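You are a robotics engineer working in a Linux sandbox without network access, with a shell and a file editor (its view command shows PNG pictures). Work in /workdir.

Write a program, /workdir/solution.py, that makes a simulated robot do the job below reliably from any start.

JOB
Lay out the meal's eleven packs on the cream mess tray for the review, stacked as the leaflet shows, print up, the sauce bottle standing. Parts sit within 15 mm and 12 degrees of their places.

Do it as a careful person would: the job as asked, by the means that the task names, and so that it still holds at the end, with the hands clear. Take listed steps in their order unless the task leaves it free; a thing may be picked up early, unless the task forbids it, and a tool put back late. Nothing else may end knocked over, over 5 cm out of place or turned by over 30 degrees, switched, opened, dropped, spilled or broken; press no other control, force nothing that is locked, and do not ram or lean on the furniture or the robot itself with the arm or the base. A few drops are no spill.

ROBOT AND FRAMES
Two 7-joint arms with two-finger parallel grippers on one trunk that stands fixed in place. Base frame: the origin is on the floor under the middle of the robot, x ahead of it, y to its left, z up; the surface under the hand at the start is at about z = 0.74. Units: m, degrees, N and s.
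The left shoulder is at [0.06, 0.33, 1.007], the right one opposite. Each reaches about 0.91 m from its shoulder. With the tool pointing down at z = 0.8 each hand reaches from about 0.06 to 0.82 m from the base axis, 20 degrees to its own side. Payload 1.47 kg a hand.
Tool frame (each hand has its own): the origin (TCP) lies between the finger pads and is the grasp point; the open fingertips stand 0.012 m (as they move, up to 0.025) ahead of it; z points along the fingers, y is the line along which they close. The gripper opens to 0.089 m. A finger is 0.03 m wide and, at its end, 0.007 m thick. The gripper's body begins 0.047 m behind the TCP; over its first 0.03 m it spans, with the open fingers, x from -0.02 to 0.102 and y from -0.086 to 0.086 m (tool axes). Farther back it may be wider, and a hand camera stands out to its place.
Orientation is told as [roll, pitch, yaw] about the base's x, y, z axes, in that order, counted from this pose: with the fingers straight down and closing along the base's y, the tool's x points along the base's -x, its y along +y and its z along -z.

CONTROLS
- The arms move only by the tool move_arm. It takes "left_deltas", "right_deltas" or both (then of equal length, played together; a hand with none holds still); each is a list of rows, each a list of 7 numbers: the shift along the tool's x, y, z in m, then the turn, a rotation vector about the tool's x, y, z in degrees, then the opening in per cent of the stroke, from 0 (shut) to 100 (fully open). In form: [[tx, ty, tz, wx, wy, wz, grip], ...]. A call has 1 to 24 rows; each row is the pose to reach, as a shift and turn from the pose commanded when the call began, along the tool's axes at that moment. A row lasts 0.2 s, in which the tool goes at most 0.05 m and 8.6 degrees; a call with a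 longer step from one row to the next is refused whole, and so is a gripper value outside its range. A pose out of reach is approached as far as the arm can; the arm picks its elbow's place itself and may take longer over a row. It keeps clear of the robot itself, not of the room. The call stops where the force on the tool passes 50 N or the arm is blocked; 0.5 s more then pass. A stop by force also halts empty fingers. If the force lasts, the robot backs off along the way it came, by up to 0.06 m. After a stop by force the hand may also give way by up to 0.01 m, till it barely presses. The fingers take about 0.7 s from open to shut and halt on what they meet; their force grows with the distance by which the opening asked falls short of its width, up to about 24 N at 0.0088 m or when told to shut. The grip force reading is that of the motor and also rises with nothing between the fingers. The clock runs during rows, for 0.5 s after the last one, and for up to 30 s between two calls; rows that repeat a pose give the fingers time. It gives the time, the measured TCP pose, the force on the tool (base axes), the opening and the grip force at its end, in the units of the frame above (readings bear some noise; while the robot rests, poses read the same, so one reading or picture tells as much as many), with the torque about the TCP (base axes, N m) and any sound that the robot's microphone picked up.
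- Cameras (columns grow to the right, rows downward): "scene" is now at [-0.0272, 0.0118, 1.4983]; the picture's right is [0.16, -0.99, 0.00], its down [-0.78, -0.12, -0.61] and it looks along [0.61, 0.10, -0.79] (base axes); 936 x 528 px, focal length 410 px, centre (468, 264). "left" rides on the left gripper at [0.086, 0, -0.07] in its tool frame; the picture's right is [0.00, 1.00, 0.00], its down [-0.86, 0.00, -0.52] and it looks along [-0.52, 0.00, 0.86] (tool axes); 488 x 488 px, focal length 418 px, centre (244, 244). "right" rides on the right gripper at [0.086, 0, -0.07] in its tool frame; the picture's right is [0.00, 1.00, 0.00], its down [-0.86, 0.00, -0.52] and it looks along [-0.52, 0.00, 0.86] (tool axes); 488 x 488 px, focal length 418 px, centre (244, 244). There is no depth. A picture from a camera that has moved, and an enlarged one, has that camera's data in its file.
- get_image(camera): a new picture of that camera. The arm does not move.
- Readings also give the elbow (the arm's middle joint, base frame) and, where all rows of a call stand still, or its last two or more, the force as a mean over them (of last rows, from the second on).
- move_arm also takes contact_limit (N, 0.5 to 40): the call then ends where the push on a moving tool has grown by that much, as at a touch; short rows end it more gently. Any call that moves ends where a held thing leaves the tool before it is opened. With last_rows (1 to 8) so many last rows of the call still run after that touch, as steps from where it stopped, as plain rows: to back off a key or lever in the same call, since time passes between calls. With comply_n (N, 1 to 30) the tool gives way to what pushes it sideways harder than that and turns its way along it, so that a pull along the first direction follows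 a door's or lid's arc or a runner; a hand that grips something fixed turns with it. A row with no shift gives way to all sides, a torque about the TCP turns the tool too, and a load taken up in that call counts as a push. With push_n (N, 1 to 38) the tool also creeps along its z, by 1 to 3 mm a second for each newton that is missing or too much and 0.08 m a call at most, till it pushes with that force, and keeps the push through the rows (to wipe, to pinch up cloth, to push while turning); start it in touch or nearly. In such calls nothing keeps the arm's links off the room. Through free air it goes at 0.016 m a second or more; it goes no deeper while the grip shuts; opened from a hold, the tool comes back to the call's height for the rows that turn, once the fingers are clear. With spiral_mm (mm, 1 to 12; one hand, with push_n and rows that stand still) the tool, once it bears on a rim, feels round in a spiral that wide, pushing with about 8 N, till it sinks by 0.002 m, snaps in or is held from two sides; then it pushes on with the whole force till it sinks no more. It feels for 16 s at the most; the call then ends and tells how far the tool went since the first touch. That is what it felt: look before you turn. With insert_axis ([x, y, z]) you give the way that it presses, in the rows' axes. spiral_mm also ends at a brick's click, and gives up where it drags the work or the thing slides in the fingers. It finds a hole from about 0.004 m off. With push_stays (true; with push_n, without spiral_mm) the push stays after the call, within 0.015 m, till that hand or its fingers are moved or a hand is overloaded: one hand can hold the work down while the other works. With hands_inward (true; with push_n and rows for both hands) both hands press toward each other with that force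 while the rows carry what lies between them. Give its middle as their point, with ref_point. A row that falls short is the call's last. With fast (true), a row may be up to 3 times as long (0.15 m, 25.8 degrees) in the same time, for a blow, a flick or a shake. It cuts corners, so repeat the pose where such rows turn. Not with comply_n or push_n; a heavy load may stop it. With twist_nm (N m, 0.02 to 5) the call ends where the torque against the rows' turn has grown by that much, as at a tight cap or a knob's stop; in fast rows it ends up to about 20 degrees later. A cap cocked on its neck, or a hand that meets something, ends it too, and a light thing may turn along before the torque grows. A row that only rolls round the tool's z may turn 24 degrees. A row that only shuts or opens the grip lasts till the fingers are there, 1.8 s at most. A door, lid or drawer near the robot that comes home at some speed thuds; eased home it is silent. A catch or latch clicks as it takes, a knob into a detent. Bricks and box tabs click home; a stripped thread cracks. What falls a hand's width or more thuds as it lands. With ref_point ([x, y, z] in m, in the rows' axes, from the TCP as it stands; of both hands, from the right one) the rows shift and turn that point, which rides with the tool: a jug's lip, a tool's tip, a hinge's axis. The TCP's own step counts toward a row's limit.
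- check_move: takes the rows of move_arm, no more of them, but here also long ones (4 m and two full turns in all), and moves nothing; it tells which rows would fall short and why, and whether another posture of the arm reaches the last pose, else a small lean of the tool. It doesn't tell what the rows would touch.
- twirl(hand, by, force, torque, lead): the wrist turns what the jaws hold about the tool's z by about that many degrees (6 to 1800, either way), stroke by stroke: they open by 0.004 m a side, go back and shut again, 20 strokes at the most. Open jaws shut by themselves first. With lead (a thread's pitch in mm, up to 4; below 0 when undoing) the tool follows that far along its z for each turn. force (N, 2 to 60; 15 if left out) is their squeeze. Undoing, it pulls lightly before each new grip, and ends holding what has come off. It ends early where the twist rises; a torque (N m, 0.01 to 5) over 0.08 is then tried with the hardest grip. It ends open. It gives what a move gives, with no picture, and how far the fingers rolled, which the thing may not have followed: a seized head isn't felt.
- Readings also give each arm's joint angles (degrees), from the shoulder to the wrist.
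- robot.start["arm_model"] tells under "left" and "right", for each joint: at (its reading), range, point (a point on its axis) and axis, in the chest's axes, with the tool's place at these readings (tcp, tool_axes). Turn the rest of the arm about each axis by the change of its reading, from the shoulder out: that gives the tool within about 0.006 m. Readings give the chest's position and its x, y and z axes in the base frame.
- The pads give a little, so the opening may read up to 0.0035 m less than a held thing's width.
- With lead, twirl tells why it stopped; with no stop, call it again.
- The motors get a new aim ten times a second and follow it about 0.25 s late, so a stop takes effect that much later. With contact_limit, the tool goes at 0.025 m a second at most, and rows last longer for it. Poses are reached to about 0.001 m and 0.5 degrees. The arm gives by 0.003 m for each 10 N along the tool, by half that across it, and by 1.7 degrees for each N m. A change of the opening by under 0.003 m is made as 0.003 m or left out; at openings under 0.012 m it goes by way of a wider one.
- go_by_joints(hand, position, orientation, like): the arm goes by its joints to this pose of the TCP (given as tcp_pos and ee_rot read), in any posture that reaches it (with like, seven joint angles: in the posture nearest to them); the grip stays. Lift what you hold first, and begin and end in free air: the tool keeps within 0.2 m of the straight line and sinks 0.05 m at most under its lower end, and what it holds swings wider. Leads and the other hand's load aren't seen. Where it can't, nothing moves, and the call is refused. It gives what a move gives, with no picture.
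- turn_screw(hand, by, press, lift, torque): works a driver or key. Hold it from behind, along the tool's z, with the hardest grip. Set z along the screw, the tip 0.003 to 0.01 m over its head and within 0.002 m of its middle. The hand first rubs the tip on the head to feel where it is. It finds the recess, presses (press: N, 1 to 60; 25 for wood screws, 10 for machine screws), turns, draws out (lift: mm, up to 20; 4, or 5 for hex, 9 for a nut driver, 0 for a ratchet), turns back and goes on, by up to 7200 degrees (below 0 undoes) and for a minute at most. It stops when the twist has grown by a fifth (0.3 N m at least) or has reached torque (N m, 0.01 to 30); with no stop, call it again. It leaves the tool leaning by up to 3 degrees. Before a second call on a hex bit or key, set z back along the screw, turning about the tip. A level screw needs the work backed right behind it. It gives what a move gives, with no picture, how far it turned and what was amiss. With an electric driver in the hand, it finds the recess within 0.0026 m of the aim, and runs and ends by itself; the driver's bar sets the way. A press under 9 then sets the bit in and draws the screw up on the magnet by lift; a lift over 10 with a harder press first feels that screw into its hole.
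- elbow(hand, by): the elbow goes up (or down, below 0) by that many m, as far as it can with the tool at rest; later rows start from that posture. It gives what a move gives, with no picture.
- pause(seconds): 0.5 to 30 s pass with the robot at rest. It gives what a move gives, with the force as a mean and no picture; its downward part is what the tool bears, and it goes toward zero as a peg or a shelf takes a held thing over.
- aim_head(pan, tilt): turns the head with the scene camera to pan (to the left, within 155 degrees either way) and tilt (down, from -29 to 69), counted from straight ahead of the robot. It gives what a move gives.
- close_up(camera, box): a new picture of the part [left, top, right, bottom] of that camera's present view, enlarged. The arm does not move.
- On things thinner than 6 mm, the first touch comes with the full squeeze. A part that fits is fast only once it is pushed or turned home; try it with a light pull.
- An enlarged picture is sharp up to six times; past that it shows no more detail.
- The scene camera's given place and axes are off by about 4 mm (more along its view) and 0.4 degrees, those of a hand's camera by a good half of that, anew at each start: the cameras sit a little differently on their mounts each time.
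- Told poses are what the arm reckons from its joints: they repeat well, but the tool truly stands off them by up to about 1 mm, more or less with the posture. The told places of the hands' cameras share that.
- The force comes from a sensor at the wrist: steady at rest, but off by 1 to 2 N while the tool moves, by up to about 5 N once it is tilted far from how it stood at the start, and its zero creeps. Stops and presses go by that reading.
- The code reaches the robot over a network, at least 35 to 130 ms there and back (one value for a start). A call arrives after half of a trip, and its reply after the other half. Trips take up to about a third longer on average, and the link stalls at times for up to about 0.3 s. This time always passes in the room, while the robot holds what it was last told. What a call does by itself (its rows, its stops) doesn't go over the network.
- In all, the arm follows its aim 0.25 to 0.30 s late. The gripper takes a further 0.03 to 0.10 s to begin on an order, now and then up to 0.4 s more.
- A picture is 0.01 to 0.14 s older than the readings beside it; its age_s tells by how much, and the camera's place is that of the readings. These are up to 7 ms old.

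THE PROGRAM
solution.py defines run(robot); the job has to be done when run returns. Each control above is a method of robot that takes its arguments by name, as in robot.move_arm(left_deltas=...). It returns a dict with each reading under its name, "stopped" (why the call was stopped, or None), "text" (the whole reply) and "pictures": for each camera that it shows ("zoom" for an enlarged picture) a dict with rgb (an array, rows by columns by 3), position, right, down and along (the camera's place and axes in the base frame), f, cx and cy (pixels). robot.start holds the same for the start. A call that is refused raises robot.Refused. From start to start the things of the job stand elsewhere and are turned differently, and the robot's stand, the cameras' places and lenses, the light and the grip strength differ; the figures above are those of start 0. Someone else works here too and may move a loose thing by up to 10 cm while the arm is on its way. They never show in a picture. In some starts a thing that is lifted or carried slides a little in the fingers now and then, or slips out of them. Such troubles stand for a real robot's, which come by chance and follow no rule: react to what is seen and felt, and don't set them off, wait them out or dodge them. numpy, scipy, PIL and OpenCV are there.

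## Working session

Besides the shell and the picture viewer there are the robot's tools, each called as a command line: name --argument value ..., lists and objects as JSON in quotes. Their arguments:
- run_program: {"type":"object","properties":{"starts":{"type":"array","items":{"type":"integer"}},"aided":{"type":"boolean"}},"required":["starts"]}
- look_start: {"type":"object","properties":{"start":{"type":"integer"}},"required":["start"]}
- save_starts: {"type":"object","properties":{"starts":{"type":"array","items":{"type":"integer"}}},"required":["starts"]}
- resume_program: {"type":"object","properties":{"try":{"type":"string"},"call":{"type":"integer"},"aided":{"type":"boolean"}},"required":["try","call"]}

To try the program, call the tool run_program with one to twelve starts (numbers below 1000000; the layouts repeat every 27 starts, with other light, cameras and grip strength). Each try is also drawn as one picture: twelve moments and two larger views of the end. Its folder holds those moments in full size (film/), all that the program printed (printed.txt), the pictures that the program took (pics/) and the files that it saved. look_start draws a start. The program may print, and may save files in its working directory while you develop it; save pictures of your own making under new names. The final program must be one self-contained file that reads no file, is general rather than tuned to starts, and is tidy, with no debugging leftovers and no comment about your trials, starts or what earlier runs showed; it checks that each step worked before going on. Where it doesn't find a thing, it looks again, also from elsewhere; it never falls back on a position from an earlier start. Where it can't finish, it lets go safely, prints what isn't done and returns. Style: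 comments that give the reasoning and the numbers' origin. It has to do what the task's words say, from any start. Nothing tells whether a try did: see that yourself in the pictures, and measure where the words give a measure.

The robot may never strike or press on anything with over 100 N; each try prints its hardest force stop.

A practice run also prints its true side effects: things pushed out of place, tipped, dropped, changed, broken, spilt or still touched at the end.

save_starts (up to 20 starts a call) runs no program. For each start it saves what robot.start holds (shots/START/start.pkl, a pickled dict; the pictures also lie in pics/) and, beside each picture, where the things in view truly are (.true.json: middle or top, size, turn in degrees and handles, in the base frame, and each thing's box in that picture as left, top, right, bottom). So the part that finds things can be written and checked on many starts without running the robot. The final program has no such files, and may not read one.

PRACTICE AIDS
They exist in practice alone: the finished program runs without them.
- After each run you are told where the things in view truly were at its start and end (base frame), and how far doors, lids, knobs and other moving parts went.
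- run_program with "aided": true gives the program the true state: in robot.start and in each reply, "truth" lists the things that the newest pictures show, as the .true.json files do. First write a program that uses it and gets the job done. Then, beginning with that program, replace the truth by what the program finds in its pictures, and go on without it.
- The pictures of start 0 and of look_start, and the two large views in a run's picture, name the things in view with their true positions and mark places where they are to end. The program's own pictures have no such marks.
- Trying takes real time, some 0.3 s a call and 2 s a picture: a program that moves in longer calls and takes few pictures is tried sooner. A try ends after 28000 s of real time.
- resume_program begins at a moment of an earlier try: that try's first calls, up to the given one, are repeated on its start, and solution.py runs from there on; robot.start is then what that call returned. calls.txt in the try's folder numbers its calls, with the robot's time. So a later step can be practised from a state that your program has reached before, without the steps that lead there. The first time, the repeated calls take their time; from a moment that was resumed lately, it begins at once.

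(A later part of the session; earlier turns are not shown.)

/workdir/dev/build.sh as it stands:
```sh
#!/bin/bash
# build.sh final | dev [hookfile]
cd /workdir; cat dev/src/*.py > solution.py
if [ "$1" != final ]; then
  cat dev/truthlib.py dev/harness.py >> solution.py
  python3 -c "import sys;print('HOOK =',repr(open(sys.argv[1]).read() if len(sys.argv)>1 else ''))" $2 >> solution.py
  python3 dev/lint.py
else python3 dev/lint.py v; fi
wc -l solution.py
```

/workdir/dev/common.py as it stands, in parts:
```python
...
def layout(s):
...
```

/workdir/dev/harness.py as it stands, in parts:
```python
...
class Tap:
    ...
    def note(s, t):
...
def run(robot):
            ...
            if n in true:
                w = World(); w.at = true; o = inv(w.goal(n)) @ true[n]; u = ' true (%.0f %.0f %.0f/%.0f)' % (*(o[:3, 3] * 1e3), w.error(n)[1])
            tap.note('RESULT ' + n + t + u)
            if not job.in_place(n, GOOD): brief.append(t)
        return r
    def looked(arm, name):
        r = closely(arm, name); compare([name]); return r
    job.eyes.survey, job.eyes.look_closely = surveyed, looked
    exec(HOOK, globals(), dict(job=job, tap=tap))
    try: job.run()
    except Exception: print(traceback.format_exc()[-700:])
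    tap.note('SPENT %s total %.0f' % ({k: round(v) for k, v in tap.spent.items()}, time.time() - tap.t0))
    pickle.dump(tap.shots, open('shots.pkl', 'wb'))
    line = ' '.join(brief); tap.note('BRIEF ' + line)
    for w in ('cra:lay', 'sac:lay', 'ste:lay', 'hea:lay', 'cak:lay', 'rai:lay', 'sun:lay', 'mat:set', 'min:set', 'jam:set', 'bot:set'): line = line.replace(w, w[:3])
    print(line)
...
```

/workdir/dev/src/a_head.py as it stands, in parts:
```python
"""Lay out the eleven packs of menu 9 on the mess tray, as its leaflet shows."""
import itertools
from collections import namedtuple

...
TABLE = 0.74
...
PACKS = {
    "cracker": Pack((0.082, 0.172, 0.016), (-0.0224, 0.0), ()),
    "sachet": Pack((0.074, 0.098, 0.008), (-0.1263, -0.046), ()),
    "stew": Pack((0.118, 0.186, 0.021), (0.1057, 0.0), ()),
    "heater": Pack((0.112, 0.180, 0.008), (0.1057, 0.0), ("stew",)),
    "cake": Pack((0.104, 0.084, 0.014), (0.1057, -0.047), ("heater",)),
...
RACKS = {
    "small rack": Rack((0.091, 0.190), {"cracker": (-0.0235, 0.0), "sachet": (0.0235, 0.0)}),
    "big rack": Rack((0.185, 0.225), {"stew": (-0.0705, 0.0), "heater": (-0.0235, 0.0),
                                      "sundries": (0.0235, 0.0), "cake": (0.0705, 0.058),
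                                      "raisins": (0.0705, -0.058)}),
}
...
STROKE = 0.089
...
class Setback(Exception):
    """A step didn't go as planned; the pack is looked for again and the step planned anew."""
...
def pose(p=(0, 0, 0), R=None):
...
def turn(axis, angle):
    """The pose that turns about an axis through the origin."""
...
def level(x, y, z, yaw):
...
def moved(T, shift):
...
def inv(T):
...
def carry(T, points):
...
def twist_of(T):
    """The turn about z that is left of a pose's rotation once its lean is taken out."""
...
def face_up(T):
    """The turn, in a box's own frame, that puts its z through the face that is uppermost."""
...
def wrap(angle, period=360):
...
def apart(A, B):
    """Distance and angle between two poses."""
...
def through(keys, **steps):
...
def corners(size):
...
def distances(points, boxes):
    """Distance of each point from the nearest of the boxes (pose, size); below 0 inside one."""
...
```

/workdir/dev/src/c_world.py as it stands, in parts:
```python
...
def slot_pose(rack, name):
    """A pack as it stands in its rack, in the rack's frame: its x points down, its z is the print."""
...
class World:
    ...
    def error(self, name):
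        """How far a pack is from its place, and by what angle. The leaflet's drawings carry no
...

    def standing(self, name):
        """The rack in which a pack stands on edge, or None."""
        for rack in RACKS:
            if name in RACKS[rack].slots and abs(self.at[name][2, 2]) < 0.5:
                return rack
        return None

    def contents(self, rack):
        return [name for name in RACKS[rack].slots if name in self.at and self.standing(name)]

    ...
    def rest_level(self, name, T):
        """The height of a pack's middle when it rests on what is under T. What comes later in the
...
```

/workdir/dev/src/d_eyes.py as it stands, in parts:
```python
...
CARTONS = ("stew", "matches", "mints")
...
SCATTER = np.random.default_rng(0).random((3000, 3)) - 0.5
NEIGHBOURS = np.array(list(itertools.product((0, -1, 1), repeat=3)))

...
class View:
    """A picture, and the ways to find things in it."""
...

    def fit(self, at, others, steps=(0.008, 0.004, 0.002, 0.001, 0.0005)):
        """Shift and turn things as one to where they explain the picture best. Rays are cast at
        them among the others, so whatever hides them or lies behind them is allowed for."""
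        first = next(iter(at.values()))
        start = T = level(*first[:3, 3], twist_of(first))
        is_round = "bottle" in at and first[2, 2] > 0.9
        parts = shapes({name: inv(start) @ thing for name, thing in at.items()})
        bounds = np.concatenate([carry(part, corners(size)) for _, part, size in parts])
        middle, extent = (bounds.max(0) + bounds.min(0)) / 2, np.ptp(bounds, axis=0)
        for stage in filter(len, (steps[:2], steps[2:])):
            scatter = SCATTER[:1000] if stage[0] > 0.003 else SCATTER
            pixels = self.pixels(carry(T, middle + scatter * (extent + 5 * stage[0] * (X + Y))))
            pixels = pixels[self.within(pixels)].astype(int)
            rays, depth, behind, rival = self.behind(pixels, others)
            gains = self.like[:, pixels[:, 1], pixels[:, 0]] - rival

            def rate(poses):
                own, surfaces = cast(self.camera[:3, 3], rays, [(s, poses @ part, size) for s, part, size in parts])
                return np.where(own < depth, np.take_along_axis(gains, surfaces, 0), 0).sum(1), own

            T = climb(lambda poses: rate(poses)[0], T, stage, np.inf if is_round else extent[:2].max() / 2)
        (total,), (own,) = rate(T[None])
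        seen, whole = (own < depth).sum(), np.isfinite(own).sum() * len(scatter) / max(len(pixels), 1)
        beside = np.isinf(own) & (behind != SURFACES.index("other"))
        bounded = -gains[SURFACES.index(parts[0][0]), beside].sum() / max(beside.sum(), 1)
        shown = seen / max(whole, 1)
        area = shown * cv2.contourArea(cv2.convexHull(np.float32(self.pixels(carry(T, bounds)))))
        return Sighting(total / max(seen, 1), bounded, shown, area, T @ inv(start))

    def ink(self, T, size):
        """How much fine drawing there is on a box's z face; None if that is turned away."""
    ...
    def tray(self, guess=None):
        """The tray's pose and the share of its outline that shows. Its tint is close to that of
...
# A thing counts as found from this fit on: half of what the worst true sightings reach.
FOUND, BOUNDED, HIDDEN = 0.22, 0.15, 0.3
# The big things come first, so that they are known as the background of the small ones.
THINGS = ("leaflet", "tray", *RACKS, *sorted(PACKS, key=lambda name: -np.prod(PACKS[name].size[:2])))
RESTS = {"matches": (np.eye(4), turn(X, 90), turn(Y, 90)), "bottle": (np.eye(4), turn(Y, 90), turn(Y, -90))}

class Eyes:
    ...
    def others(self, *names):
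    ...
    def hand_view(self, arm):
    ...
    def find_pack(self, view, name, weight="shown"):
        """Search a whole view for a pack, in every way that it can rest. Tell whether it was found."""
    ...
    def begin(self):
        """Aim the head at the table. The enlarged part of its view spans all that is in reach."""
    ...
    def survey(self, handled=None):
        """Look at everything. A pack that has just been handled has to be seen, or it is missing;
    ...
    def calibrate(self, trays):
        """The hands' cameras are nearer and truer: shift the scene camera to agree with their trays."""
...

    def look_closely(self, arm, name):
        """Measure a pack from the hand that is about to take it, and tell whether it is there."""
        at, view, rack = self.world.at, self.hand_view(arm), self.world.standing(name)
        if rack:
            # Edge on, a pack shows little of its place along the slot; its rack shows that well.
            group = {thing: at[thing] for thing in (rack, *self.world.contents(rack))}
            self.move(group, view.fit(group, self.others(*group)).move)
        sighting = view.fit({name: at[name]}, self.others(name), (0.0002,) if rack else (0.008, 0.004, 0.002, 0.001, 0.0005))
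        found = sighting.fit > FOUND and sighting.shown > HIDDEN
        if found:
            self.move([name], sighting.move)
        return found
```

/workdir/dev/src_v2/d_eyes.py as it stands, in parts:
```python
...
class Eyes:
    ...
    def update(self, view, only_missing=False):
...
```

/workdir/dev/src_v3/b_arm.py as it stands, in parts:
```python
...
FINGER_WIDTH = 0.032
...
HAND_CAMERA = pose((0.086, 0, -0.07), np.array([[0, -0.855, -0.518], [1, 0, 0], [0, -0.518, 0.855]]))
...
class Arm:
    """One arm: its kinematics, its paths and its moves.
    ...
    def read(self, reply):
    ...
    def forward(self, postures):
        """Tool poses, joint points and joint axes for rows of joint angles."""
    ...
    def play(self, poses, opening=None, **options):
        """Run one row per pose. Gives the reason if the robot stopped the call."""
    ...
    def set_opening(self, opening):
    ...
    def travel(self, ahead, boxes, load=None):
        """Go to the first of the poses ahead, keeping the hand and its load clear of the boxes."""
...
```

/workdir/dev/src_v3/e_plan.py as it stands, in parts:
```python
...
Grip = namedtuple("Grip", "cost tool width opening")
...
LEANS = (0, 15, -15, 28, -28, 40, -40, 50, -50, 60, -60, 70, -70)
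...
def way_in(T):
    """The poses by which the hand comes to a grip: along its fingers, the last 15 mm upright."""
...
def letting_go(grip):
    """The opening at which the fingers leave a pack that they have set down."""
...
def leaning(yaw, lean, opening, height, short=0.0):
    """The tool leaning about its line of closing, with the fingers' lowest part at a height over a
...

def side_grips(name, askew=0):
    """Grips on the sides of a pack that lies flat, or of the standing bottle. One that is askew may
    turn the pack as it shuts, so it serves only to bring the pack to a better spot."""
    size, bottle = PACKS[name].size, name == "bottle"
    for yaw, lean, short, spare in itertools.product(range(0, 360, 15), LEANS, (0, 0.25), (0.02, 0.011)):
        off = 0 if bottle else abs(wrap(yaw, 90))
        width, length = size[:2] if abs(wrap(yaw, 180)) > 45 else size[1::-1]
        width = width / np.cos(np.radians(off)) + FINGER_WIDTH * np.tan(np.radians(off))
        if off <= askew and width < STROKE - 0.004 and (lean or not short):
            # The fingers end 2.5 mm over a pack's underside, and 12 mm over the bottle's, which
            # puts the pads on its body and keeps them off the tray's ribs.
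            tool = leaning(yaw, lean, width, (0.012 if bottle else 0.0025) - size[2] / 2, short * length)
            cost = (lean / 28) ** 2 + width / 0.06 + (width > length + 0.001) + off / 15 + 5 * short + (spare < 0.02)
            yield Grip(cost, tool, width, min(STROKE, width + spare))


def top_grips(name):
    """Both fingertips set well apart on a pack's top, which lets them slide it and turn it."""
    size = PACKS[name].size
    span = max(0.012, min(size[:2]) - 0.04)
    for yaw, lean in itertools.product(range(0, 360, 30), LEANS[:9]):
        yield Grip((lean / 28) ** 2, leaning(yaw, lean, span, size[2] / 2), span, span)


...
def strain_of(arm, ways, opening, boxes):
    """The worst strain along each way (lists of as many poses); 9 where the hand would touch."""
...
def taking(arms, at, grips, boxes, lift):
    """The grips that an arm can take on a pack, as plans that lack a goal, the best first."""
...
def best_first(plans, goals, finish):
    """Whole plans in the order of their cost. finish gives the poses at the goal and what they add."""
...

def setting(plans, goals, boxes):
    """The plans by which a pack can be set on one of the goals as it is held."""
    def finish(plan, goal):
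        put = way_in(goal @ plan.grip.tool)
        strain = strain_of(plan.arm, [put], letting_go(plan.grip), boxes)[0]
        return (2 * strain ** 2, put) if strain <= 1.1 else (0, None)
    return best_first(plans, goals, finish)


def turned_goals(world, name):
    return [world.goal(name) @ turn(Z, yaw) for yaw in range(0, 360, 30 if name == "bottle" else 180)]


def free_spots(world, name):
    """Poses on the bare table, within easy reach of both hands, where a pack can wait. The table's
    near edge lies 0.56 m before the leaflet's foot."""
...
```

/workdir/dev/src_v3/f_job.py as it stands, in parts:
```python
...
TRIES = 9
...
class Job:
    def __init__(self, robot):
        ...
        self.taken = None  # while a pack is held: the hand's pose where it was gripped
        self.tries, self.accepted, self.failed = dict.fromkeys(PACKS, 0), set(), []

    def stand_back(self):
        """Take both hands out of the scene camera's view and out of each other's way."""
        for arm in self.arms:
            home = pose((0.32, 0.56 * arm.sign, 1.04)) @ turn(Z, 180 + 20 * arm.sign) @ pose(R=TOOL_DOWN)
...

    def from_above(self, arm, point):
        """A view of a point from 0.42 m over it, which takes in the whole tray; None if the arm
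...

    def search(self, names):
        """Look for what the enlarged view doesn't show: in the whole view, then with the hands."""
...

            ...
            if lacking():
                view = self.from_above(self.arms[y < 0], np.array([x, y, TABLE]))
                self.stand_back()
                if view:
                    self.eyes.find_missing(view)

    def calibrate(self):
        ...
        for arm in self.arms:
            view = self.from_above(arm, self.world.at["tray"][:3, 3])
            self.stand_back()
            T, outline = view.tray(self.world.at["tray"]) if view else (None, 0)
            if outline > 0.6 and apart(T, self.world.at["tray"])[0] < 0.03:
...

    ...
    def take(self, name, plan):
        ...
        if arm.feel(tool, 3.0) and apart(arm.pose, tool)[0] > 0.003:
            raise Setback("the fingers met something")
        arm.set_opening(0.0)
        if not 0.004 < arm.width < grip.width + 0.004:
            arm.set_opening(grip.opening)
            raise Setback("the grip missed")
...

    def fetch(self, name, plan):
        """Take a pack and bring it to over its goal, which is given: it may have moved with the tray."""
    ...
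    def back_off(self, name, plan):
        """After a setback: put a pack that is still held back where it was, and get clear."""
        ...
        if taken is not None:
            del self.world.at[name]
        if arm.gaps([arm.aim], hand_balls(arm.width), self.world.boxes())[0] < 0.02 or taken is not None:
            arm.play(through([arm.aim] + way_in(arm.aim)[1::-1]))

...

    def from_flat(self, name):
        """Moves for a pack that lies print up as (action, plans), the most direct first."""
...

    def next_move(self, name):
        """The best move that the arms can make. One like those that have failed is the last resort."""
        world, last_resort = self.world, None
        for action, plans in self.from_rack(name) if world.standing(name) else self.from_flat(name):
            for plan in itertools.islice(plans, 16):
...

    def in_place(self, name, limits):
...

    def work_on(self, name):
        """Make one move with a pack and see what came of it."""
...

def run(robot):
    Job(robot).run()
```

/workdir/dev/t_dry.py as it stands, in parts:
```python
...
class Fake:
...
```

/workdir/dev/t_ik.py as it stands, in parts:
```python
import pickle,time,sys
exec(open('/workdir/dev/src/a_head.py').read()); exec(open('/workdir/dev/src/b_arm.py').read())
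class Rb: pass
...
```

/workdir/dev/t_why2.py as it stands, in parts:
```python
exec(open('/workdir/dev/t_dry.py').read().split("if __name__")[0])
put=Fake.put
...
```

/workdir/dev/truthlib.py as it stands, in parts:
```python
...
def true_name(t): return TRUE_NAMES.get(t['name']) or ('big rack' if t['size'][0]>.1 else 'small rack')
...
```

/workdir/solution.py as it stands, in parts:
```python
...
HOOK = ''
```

```bash
cd /workdir/dev; python3 - <<'E'
def sub(f,a,b):
    s=open('src/'+f).read(); assert s.count(a)==1,(f,a,s.count(a)); open('src/'+f,'w').write(s.replace(a,b))
def span(f,a,b,new):
    s=open('src/'+f).read(); i=s.index(a); j=s.index(b,i) if b else len(s); open('src/'+f,'w').write(s[:i]+new+s[j:])
span('c_world.py','    def standing(self','    def contents(','''    def standing(self, name):
        """The rack in which a pack stands on edge, or None."""
        for rack in RACKS:
            if rack in self.at and name in RACKS[rack].slots:
                distance, angle = apart(self.at[name], self.at[rack] @ slot_pose(rack, name))
                return rack if distance < 0.07 and angle < 45 else None
        return None

''')
span('d_eyes.py','    def look_closely(',None,'''    def look_closely(self, arm, name):
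        """Measure a pack from the hand that is about to take it, and tell whether it is there."""
        at, view, rack = self.world.at, self.hand_view(arm), self.world.standing(name)
        if rack:
            # Edge on, a pack shows little of its place along the slot; its rack shows that well.
            # From here it is also plain if the rack stands the other way round.
            group = (rack, *self.world.contents(rack))
            ways = np.eye(4), at[rack] @ turn(Z, 180) @ inv(at[rack])
            fits = [view.fit({thing: way @ at[thing] for thing in group}, self.others(*group)) for way in ways]
            turned = int(fits[1].fit > fits[0].fit + 0.15)
            self.move(group, fits[turned].move @ ways[turned])
        sighting = view.fit({name: at[name]}, self.others(name), (0.0002,) if rack else STEPS)
        found = sighting.fit > FOUND and sighting.shown > HIDDEN
        if found:
            self.move([name], sighting.move)
        return found

    def is_gone(self, arm, name):
        """Whether the hand's camera clearly shows something else where a pack should be."""
        sighting = self.hand_view(arm).fit({name: self.world.at[name]}, self.others(name), (0.001,))
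        return sighting.shown > HIDDEN and sighting.fit < FOUND / 2

    def identify(self, view, name):
        """Find in a hand's view on which face a pack rests, and by its print which way up it is."""
        at, before, size = self.world.at, self.world.at[name], PACKS[name].size
        if not self.find_pack(view, name, "area") or name == "bottle" or self.world.standing(name):
            return
        # If the print doesn't show, it is on a hidden face. These are tried in turn, always the
        # same way round from the last guess, so a square pack comes right in three turns at most.
        ways = [at[name] @ turn(Z, yaw) @ turn(X, roll)
                for yaw in (0, 180) for roll in range(0, 360, 90 if size[1] == size[2] else 180)]
        ways.sort(key=lambda T: apart(T, before @ turn(X, 40))[1])
        inks = [view.ink(T, size) for T in ways]
        at[name] = ways[np.argmax([0.5 if ink is None else ink > PRINTED for ink in inks])]


''')
sub('d_eyes.py','def fit(self, at, others, steps=(0.008, 0.004, 0.002, 0.001, 0.0005)):','def fit(self, at, others, steps=STEPS):')
sub('d_eyes.py','''NEIGHBOURS = np''','''STEPS = (0.008, 0.004, 0.002, 0.001, 0.0005)
NEIGHBOURS = np''')
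sub('d_eyes.py','''FOUND, BOUNDED, HIDDEN = 0.22, 0.15, 0.3
''','''FOUND, BOUNDED, HIDDEN = 0.22, 0.15, 0.3
# Lettering varies the lightness of a face by over 13 per cent, shading by under 10.
PRINTED = 0.11
''')
span('e_plan.py','def side_grips(','def top_grips(','''def side_grips(name, at, askew=0):
    """Grips on the sides of a pack as it rests. One that is askew may turn the pack as it shuts,
    so it serves only to bring the pack to a better spot."""
    face, is_round = face_up(at), name == "bottle" and at[2, 2] > 0.7
    size = np.abs(face[:3, :3].T) @ PACKS[name].size
    for yaw, lean, short, spare in itertools.product(range(0, 360, 15), LEANS, (0, 0.25), (0.02, 0.011)):
        off = 0 if is_round else abs(wrap(yaw, 90))
        width, length = size[:2] if abs(wrap(yaw, 180)) > 45 else size[1::-1]
        width = width / np.cos(np.radians(off)) + FINGER_WIDTH * np.tan(np.radians(off))
        if off <= askew and width < STROKE - 0.004 and (lean or not short):
            # The fingers end 2.5 mm over a pack's underside, and 12 mm over the standing bottle's,
            # which puts the pads on its body and keeps them off the tray's ribs.
            tool = face @ leaning(yaw, lean, width, (0.012 if is_round else 0.0025) - size[2] / 2, short * length)
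            cost = (lean / 28) ** 2 + width / 0.06 + (width > length + 0.001) + off / 15 + 5 * short + (spare < 0.02)
            yield Grip(cost, tool, width, min(STROKE, width + spare))


''')
span('e_plan.py','def setting(','def turned_goals(','''def setting(plans, goals, boxes, rise=0.0):
    """The plans by which a pack can be set on one of the goals as it is held, or let go from a
    height over it. The fingers have to point downward there, and close along a level line."""
    def finish(plan, goal):
        tool = goal @ plan.grip.tool
        put = tool[2, 2] < -0.25 and abs(tool[2, 1]) < 0.1 and way_in(tool)
        strain = strain_of(plan.arm, [put], letting_go(plan.grip), boxes)[0] if put else 9
        return (2 * strain ** 2, put) if strain <= 1.1 else (0, None)
    return best_first(plans, [moved(goal, Z * rise) for goal in goals], finish)


''')
span('e_plan.py','def free_spots(',None,'''def free_spots(world, name, rests=(np.eye(4),)):
    """Poses on the bare table, within easy reach of both hands, where a pack can wait in one of
    the given attitudes. The table's near edge lies 0.56 m before the leaflet's foot."""
    size, at = PACKS[name].size, world.at
    nearest = max(0.36, at["leaflet"][0, 3] - 0.47 if "leaflet" in at else at["tray"][0, 3] - 0.05)
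    spots = np.mgrid[0:0.25:0.03, -0.3:0.5:0.03, :1].reshape(3, -1).T + (nearest, 0, TABLE + 0.015)
    room = distances(spots, world.boxes(without=(name,))[1:]) - max(size) / 2
    x, y, _ = spots[np.argmin(np.linalg.norm(spots[:, :2] - (0.40, 0.05), axis=1) + 6 * np.maximum(0.07 - room, 0))]
    return [level(x, y, TABLE + np.ptp(carry(rest, corners(size))[:, 2]) / 2, yaw) @ rest
            for rest in rests for yaw in range(0, 360, 30)]


''')
sub('f_job.py','''        self.tries, self.accepted, self.failed = dict.fromkeys(PACKS, 0), set(), []
''','''        self.tries, self.accepted, self.failed = dict.fromkeys(PACKS, 0), set(), []
        # The packs that get a look from above after each move: those that fell, and the bottle,
        # which looks the same to the scene camera standing or toppled away from it.
        self.doubtful = {"bottle"}
''')
span('f_job.py','    def from_above(','    def search(','''    def from_above(self, arm, point, distance=0.42, tilts=(0, 12, 24, 36)):
        """A hand's view of a point, or None if the arm can't get there; the hand then stands back.
        From 0.42 m it takes in the whole tray. Tilted outward, the camera reaches farther points."""
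        out, view = point - arm.shoulder, None
        for tilt in tilts:
            camera = level(*point, np.degrees(np.arctan2(out[1], out[0]))) @ turn(Y, -tilt)
            T = camera @ pose(Z * distance, np.array([-Y, -X, -Z]).T) @ inv(HAND_CAMERA)
            if view is None and arm.strain(T) < 0.8:
                with contextlib.suppress(Setback):
                    arm.travel([T], self.world.boxes())
                    view = self.eyes.hand_view(arm)
        self.stand_back()
        return view

    def inspect(self, name):
        """See from close by how a pack rests."""
        point = self.world.at[name][:3, 3]
        for arm in sorted(self.arms, key=lambda arm: np.linalg.norm(arm.shoulder - point)):
            arm.set_opening(STROKE)
            view = self.from_above(arm, point, 0.28, (24, 36, 12))
            if view:
                return self.eyes.identify(view, name)

''')
sub('f_job.py','''                view = self.from_above(self.arms[y < 0], np.array([x, y, TABLE]))
                self.stand_back()
''','''                view = self.from_above(self.arms[y < 0], np.array([x, y, TABLE]))
''')
sub('f_job.py','''            view = self.from_above(arm, self.world.at["tray"][:3, 3])
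            self.stand_back()
''','''            view = self.from_above(arm, self.world.at["tray"][:3, 3])
''')
sub('a_head.py','import itertools\n','import contextlib\nimport itertools\n')
sub('f_job.py','''            raise Setback("the fingers met something")
''','''            raise Setback("the fingers met something")
        if not self.world.standing(name) and self.eyes.is_gone(arm, name):
            raise Setback("it is no longer between the fingers")
''')
sub('f_job.py','''            del self.world.at[name]
        if arm.gaps''','''            del self.world.at[name]
            self.doubtful.add(name)
        if arm.gaps''')
span('f_job.py','    def from_flat(','    def next_move(','''    def from_loose(self, name):
        """Moves for a pack that is out of the racks as (action, plans), the most direct first."""
        world, at = self.world, self.world.at[name]
        boxes, goals = world.boxes(without=(name,), open_wells=True), turned_goals(world, name)
        print_up = at[2, 2] > 0.7
        if print_up and min(PACKS[name].size[:2]) > 0.07 and world.error(name)[0] < 0.05:
            goal = min(goals, key=lambda goal: apart(goal, at)[1])
            yield self.slide, setting(taking(self.arms, at, top_grips(name), boxes, 0.03), [goal], boxes)
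        # Where the fingers have no room beside its place, the pack is let go from the rim's height.
        grips = taking(self.arms, at, side_grips(name, at), boxes, 0.03)
        for rise in (0, 0.014):
            yield self.set_down, setting(grips[:40] if print_up and rise else grips, goals, boxes, rise)
        # Leaning first one way and then the other, the hand turns a pack by a good quarter turn.
        # One that lies print down is stood on edge, if it can be 20 degrees past it, and falls on.
        for tilt, rise in itertools.product(() if print_up else (0,) if at[2, 2] > -0.7 else (70, 90), (0, 0.014)):
            rests = [turn(axis, tilt) for axis in ((X, -X, Y, -Y) if tilt else (X,))]
            yield self.set_down, setting(grips, free_spots(world, name, rests), boxes, rise)
        for graze in (0, 0.007):
            boxes = world.boxes(without=(name,), open_wells=True, graze=graze)
            grips = taking(self.arms, at, side_grips(name, at, 30), boxes, 0.03)
            yield self.set_down, setting(grips, free_spots(world, name, [inv(face_up(at))]), boxes)

''')
sub('f_job.py','self.from_flat(name)','self.from_loose(name)')
span('f_job.py','    def work_on(','def run(robot)','''    def attempt(self, name, action, plan):
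        """Make a move and stand back. Tell whether the pack may have been touched."""
        try:
            action(name, plan)
        except Moved:
            self.stand_back()
            return False
        except (Setback, self.robot.Refused) as setback:
            print(f"{name}: {setback}")
            self.failed.append((plan.arm, plan.fetch[2]))
            self.back_off(name, plan)
        self.stand_back()
        return True

    def work_on(self, name):
        """Make one move with a pack and see what came of it."""
        self.tries[name] += 1
        self.accepted.discard(name)
        move = name in self.world.at and self.next_move(name)
        if not move:
            # A closer look may show it to lie otherwise than it seemed to; many more won't.
            self.tries[name] += TRIES // 3
            self.doubtful.add(name)
        elif not self.attempt(name, *move):
            return
        self.eyes.survey(name)
        self.search([name])
        if name in self.doubtful and name in self.world.at:
            self.inspect(name)

    def run(self):
        self.stand_back()
        self.eyes.begin()
        self.eyes.survey()
        self.search(["tray"])
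        if "tray" not in self.world.at:
            print("Not done: the tray wasn't found, so no pack is laid out.")
            return
        self.calibrate()
        self.search(THINGS)
        for name in iter(self.next_pack, None):
            self.work_on(name)
        undone = [name for name in PACKS if not self.in_place(name, (0.015, 12))]
        print(f"Not done: {', '.join(undone)}." if undone else "All eleven packs are seen in their places.")


''')
E
./build.sh dev; cat > t_fall.py <<'E'
"""Dry runs from fallen attitudes: how the planner rights each pack."""
exec(open('/workdir/dev/t_dry.py').read().split("def dry")[0])
rng=np.random.default_rng(int(sys.argv[1]))
CASES=[('bottle',turn(Y,90)),('matches',turn(X,90)),('matches',turn(Y,90)),('matches',turn(X,180)),('mints',turn(X,90)),('jam',turn(X,180)),('cracker',turn(X,180)),('sachet',turn(X,180)),('cake',turn(X,180)),('cake',np.eye(4)),('cracker',np.eye(4)),('sachet',np.eye(4))]
for name,rest in CASES:
  for rep in range(2):
    s=int(rng.integers(27)); r,w=layout(s); f=Fake(r.start); job=Job(f); W=job.world; W.at.update(w.at); f.arms={a.side:a for a in job.arms}; job.stand_back()
    for n in list(PACKS)[:list(PACKS).index(name)]: W.at[n]=W.goal(n)
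    p0=W.at[name][:3,3]; p1=W.goal(name)[:3,3]
    while 1:
        p=p0+(p1-p0)*rng.random()*.7+rng.normal(size=3)*.04; p[2]=TABLE+.01
        if distances(p[None],W.boxes(without=(name,))[1:])[0]>max(PACKS[name].size)/2+.005: break
    T=level(*p,rng.uniform(0,360))@rest; T[2,3]=W.rest_level(name,T); W.at[name]=T; out=[]; t0=time.time()
    for i in range(5):
        m=job.next_move(name)
        if not m: out.append('NONE'); break
        a,pl=m; g=pl.goal; lean=lambda T:np.degrees(np.arccos(-T[2,2]))
        out.append('%s(%.0f>%.0f tilt%.0f z%.0f c%.1f)'%('goal' if apart(g,W.goal(name))[0]<.02 else 'spot',lean(pl.fetch[2]),lean(pl.put[2]),np.degrees(np.arccos(np.clip(g[2,2],-1,1))),(g[2,3]-W.rest_level(name,g))*1e3,pl.cost))
        if out[-1][0]=='g': break
        if .2<g[2,2]<.9 or (abs(g[2,2])<.2 and name not in CARTONS): g=level(*g[:3,3],twist_of(g))
        g=g.copy(); g[2,3]=W.rest_level(name,g); W.at[name]=g
    print(name,'%.0f'%np.degrees(np.arccos(rest[2,2])),'L%d'%s,p[:2],*out,'%.0fs'%(time.time()-t0),flush=True)
E
export OMP_NUM_THREADS=1; (timeout 550 python3 t_fall.py 1 > /tmp/f1.txt 2>&1 &) ; timeout 550 python3 t_fall.py 2 > /tmp/f2.txt 2>&1; sleep 5; sort /tmp/f1.txt /tmp/f2.txt
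```

```text
1582 solution.py
  a,pl=m; g=pl.goal; lean=lambda T:np.degrees(np.arccos(-T[2,2]))
/workdir/dev/t_fall.py:17: RuntimeWarning: invalid value encountered in arccos
bottle 90 L12 [0.425 0.264] goal(28>62 tilt0 z0 c1.4) 1s
bottle 90 L13 [0.84  0.215] spot(28>28 tilt90 z0 c3.2) goal(0>0 tilt0 z0 c0.4) 4s
bottle 90 L22 [0.74  0.294] spot(0>0 tilt90 z0 c0.5) goal(0>0 tilt0 z0 c0.4) 4s
bottle 90 L7 [0.679 0.228] goal(28>62 tilt0 z0 c1.8) 1s
jam 180 L12 [0.66  0.422] spot(40>70 tilt70 z0 c2.9) goal(0>0 tilt0 z0 c0.8) 1s
jam 180 L21 [0.479 0.196] spot(40>70 tilt70 z0 c3.2) goal(0>0 tilt0 z0 c0.8) 1s
jam 180 L26 [0.539 0.303] spot(40>70 tilt70 z0 c2.9) goal(0>0 tilt0 z0 c0.8) 2s
jam 180 L4 [0.528 0.221] spot(40>70 tilt70 z0 c3.0) goal(0>0 tilt0 z0 c0.8) 1s
matches 180 L0 [0.792 0.484] spot(40>70 tilt70 z14 c5.4) goal(0>0 tilt0 z0 c0.6) 2s
matches 180 L12 [0.518 0.191] spot(40>70 tilt70 z0 c4.0) goal(0>0 tilt0 z0 c0.6) 2s
matches 180 L13 [0.555 0.292] spot(40>70 tilt70 z0 c3.9) goal(0>0 tilt0 z0 c0.6) 2s
matches 180 L5 [0.873 0.291] spot(28>28 tilt180 z0 c7.2) spot(40>70 tilt70 z0 c3.9) goal(15>15 tilt0 z0 c0.9) 3s
matches 90 L0 [0.833 0.4  ] spot(28>28 tilt90 z0 c2.6) goal(28>62 tilt0 z14 c4.0) 4s
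matches 90 L13 [0.51  0.181] goal(28>62 tilt0 z14 c4.1) 1s
matches 90 L17 [0.646 0.358] goal(28>62 tilt0 z14 c4.0) 1s
matches 90 L22 [0.693 0.441] spot(0>nan tilt90 z0 c0.3) goal(50>40 tilt0 z14 c5.1) 3s
matches 90 L6 [0.847 0.43 ] spot(28>28 tilt90 z0 c1.5) goal(28>62 tilt0 z14 c4.2) 2s
matches 90 L7 [0.659 0.235] spot(0>0 tilt90 z0 c0.3) spot(0>0 tilt90 z0 c0.3) spot(0>0 tilt90 z0 c0.3) spot(0>0 tilt90 z0 c0.3) spot(0>0 tilt90 z0 c0.3) 20s
matches 90 L7 [0.831 0.423] goal(40>50 tilt0 z14 c5.7) 1s
matches 90 L8 [0.616 0.275] goal(28>62 tilt0 z14 c4.3) 1s
mints 90 L11 [0.454 0.204] goal(60>30 tilt0 z0 c8.1) 1s
mints 90 L19 [0.593 0.055] spot(0>0 tilt90 z0 c0.3) goal(60>30 tilt0 z0 c8.1) 4s
mints 90 L2 [0.461 0.202] goal(15>75 tilt0 z14 c3.7) 1s
mints 90 L7 [0.778 0.247] spot(15>15 tilt90 z0 c1.9) goal(60>30 tilt0 z0 c8.1) 2s
```

```bash
cd /workdir/dev; pkill -f t_fall; python3 - <<'E'
s=open('t_fall.py').read()
s=s.replace("    while 1:\n        p=p0+(p1-p0)*rng.random()*.7+rng.normal(size=3)*.04;","    for k in range(999):\n        p=p0+(p1-p0)*rng.random()*.7+rng.normal(size=3)*(.04+k*.002); p[0]=np.clip(p[0],.38,.8);")
s=s.replace("for name,rest in CASES:","if len(sys.argv)>2: CASES=[CASES[int(i)] for i in sys.argv[2:]]\nfor name,rest in CASES:").replace("np.arccos(-T[2,2])","np.arccos(min(1,-T[2,2]))").replace("name not in CARTONS","name not in CARTONS+('bottle',)")
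open('t_fall.py','w').write(s)
E
cat > t_spot.py <<'E'
"""from the free spot, for each yaw: can the pack be turned?"""
exec(open('/workdir/dev/t_dry.py').read().split("def dry")[0])
name=sys.argv[1]; rest=eval(sys.argv[2])
for s in map(int,sys.argv[3:]):
    r,w=layout(s); f=Fake(r.start); job=Job(f); W=job.world; W.at.update(w.at); f.arms={a.side:a for a in job.arms}; job.stand_back()
    for n in list(PACKS)[:list(PACKS).index(name)]: W.at[n]=W.goal(n)
    out=[]; G=free_spots(W,name,[rest])
    for T in G[::1]:
        W.at[name]=T; m=job.next_move(name); out.append('-' if not m else '%.0f'%np.degrees(np.arccos(np.clip(m[1].goal[2,2],-1,1))))
    print(s,G[0][:2,3],'room %.3f'%distances(G[0][None,:3,3],W.boxes(without=(name,))[1:])[0],*out,flush=True)
E
export OMP_NUM_THREADS=1; (timeout 250 python3 t_fall.py 1 6 7 8 9 10 11 > /tmp/f1.txt 2>&1 &) ; timeout 200 python3 t_spot.py matches 'turn(X,90)' 7 2; timeout 200 python3 t_spot.py matches 'turn(Y,90)' 7 2; cat /tmp/f1.txt
```

```text
7 [0.39 0.27] room 0.096 90 0 0 0 0 0 0 0 0 0 0 0
2 [0.39 0.21] room 0.114 0 0 0 0 0 0 0 0 0 0 0 0
7 [0.39 0.27] room 0.097 0 0 0 0 0 0 0 0 0 90 0 0
2 [0.39 0.21] room 0.115 0 0 0 0 0 0 0 0 0 0 0 0
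cracker 180 L12 [0.535 0.45 ] spot(40>70 tilt70 z0 c3.4) goal(0>0 tilt0 z14 c1.4) 2s
cracker 180 L13 [0.76  0.406] spot(40>70 tilt70 z0 c3.6) goal(0>0 tilt0 z14 c1.4) 2s
sachet 180 L11 [0.71  0.095] spot(50>60 tilt70 z0 c5.7) goal(0>0 tilt0 z14 c1.2) 2s
sachet 180 L23 [0.489 0.463] spot(40>70 tilt70 z0 c4.7) goal(15>15 tilt0 z14 c1.5) 2s
cake 180 L23 [ 0.419 -0.182] spot(40>70 tilt70 z0 c3.5) goal(0>0 tilt0 z0 c1.4) 1s
cake 180 L1 [ 0.393 -0.222] spot(40>70 tilt70 z0 c4.0) goal(0>0 tilt0 z0 c1.4) 2s
cake 0 L17 [ 0.492 -0.288] goal(0>0 tilt0 z0 c1.4) 0s
cake 0 L6 [ 0.505 -0.113] goal(0>0 tilt0 z0 c1.4) 1s
cracker 0 L21 [0.748 0.538] goal(15>15 tilt0 z14 c1.7) 0s
cracker 0 L2 [0.675 0.416] goal(0>0 tilt0 z14 c1.4) 1s
sachet 0 L25 [0.471 0.089] goal(0>0 tilt0 z14 c1.2) 1s
sachet 0 L22 [0.438 0.362] goal(0>0 tilt0 z14 c1.2) 1s
```

```bash
cd /workdir/dev; python3 - <<'E'
def sub(f,a,b):
    s=open('src/'+f).read(); assert s.count(a)==1,(f,a,s.count(a)); open('src/'+f,'w').write(s.replace(a,b))
sub('f_job.py','''        for graze in (0, 0.007):
            boxes = world.boxes(without=(name,), open_wells=True, graze=graze)
            grips = taking(self.arms, at, side_grips(name, at, 30), boxes, 0.03)
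            yield self.set_down, setting(grips, free_spots(world, name, [inv(face_up(at))]), boxes)
''','''        # Failing all that, it is set down as it lies, turned, where there is room for the hand.
        spots = [spot for spot in free_spots(world, name, [inv(face_up(at))]) if apart(spot, at)[1] > 20]
        for graze in (0, 0.007):
            boxes = world.boxes(without=(name,), open_wells=True, graze=graze)
            yield self.set_down, setting(taking(self.arms, at, side_grips(name, at, 30), boxes, 0.03), spots, boxes)
''')
s=open('harness.py').read()
s=s.replace("    exec(HOOK,","""    ident, gone, ink = job.eyes.identify, job.eyes.is_gone, View.ink
    def inked(v, T, size):
        r = ink(v, T, size); tap.note('INK %.0f %s' % (np.degrees(np.arccos(np.clip(T[2, 2], -1, 1))), r and round(float(r), 3))); return r
    def identified(view, name):
        before = job.world.at[name]; ident(view, name); T = job.world.at[name]; t = [t for t in tap.truth or [] if true_name(t) == name]
        tilt = np.degrees(np.arccos(np.clip(T[2, 2], -1, 1))); d = np.linalg.norm(T[:3, 3] - t[0]['centre']) * 1e3 if t else -1
        tap.note('IDENT %s %s tilt %.0f true %s off %.0f%s' % (name, T[:3, 3].round(3), tilt, t and t[0]['tilt'], d, ' NOT FOUND' * (T is before)))
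        if tilt > 5 or d > 8 or T is before or (t and t[0]['tilt'] > 5): brief.append('id%.0f~%s/%.0f%s' % (tilt, t and round(t[0]['tilt']), d, '?' * (T is before)))
    def is_gone(arm, name):
        r = gone(arm, name)
        if r: brief.append('gone')
        return r
    View.ink, job.eyes.identify, job.eyes.is_gone = inked, identified, is_gone
    exec(HOOK,""").replace("exec(HOOK, globals(), dict(job=job, tap=tap))","exec(HOOK, dict(globals(), job=job, tap=tap, brief=brief))")
open('harness.py','w').write(s)
E
cat > hook_drop.py <<'E'
DROP = set(DROP); rng = np.random.default_rng(int(abs(tap.start['left_tcp_pos'][0]) * 1e4) + SEED)
for n in SKIP: job.tries[n] = 99
swing0 = Arm.swing
def swing(arm, posture, goal):
    name = tap.tag.split()[-1] if tap.tag else None
    if job.taken is None or name not in DROP: return swing0(arm, posture, goal)
    DROP.discard(name)
    q = arm.joints + rng.uniform(.15, .6) * (posture - arm.joints); T = arm.forward(q[None])[0][0]
    swing0(arm, q, T)
    if TILT:
        T = moved(T, Z * max(0, .90 - T[2, 3])); a = rng.uniform(0, 6.3)
        arm.play(through([arm.aim, T, T @ turn((np.cos(a), np.sin(a), 0), TILT)]))
    arm.set_opening(min(STROKE, arm.width + .02)); arm.set_opening(0.); brief.append('DROP'); tap.note('DROP')
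    raise Setback('test drop')
Arm.swing = swing
E
(echo "DROP=['matches','mints','jam','bottle']; SKIP=['stew','heater','cake','raisins','sundries']; TILT=40; SEED=0"; cat hook_drop.py) > /tmp/hook.py; ./build.sh dev /tmp/hook.py
```

```text
1596 solution.py
```

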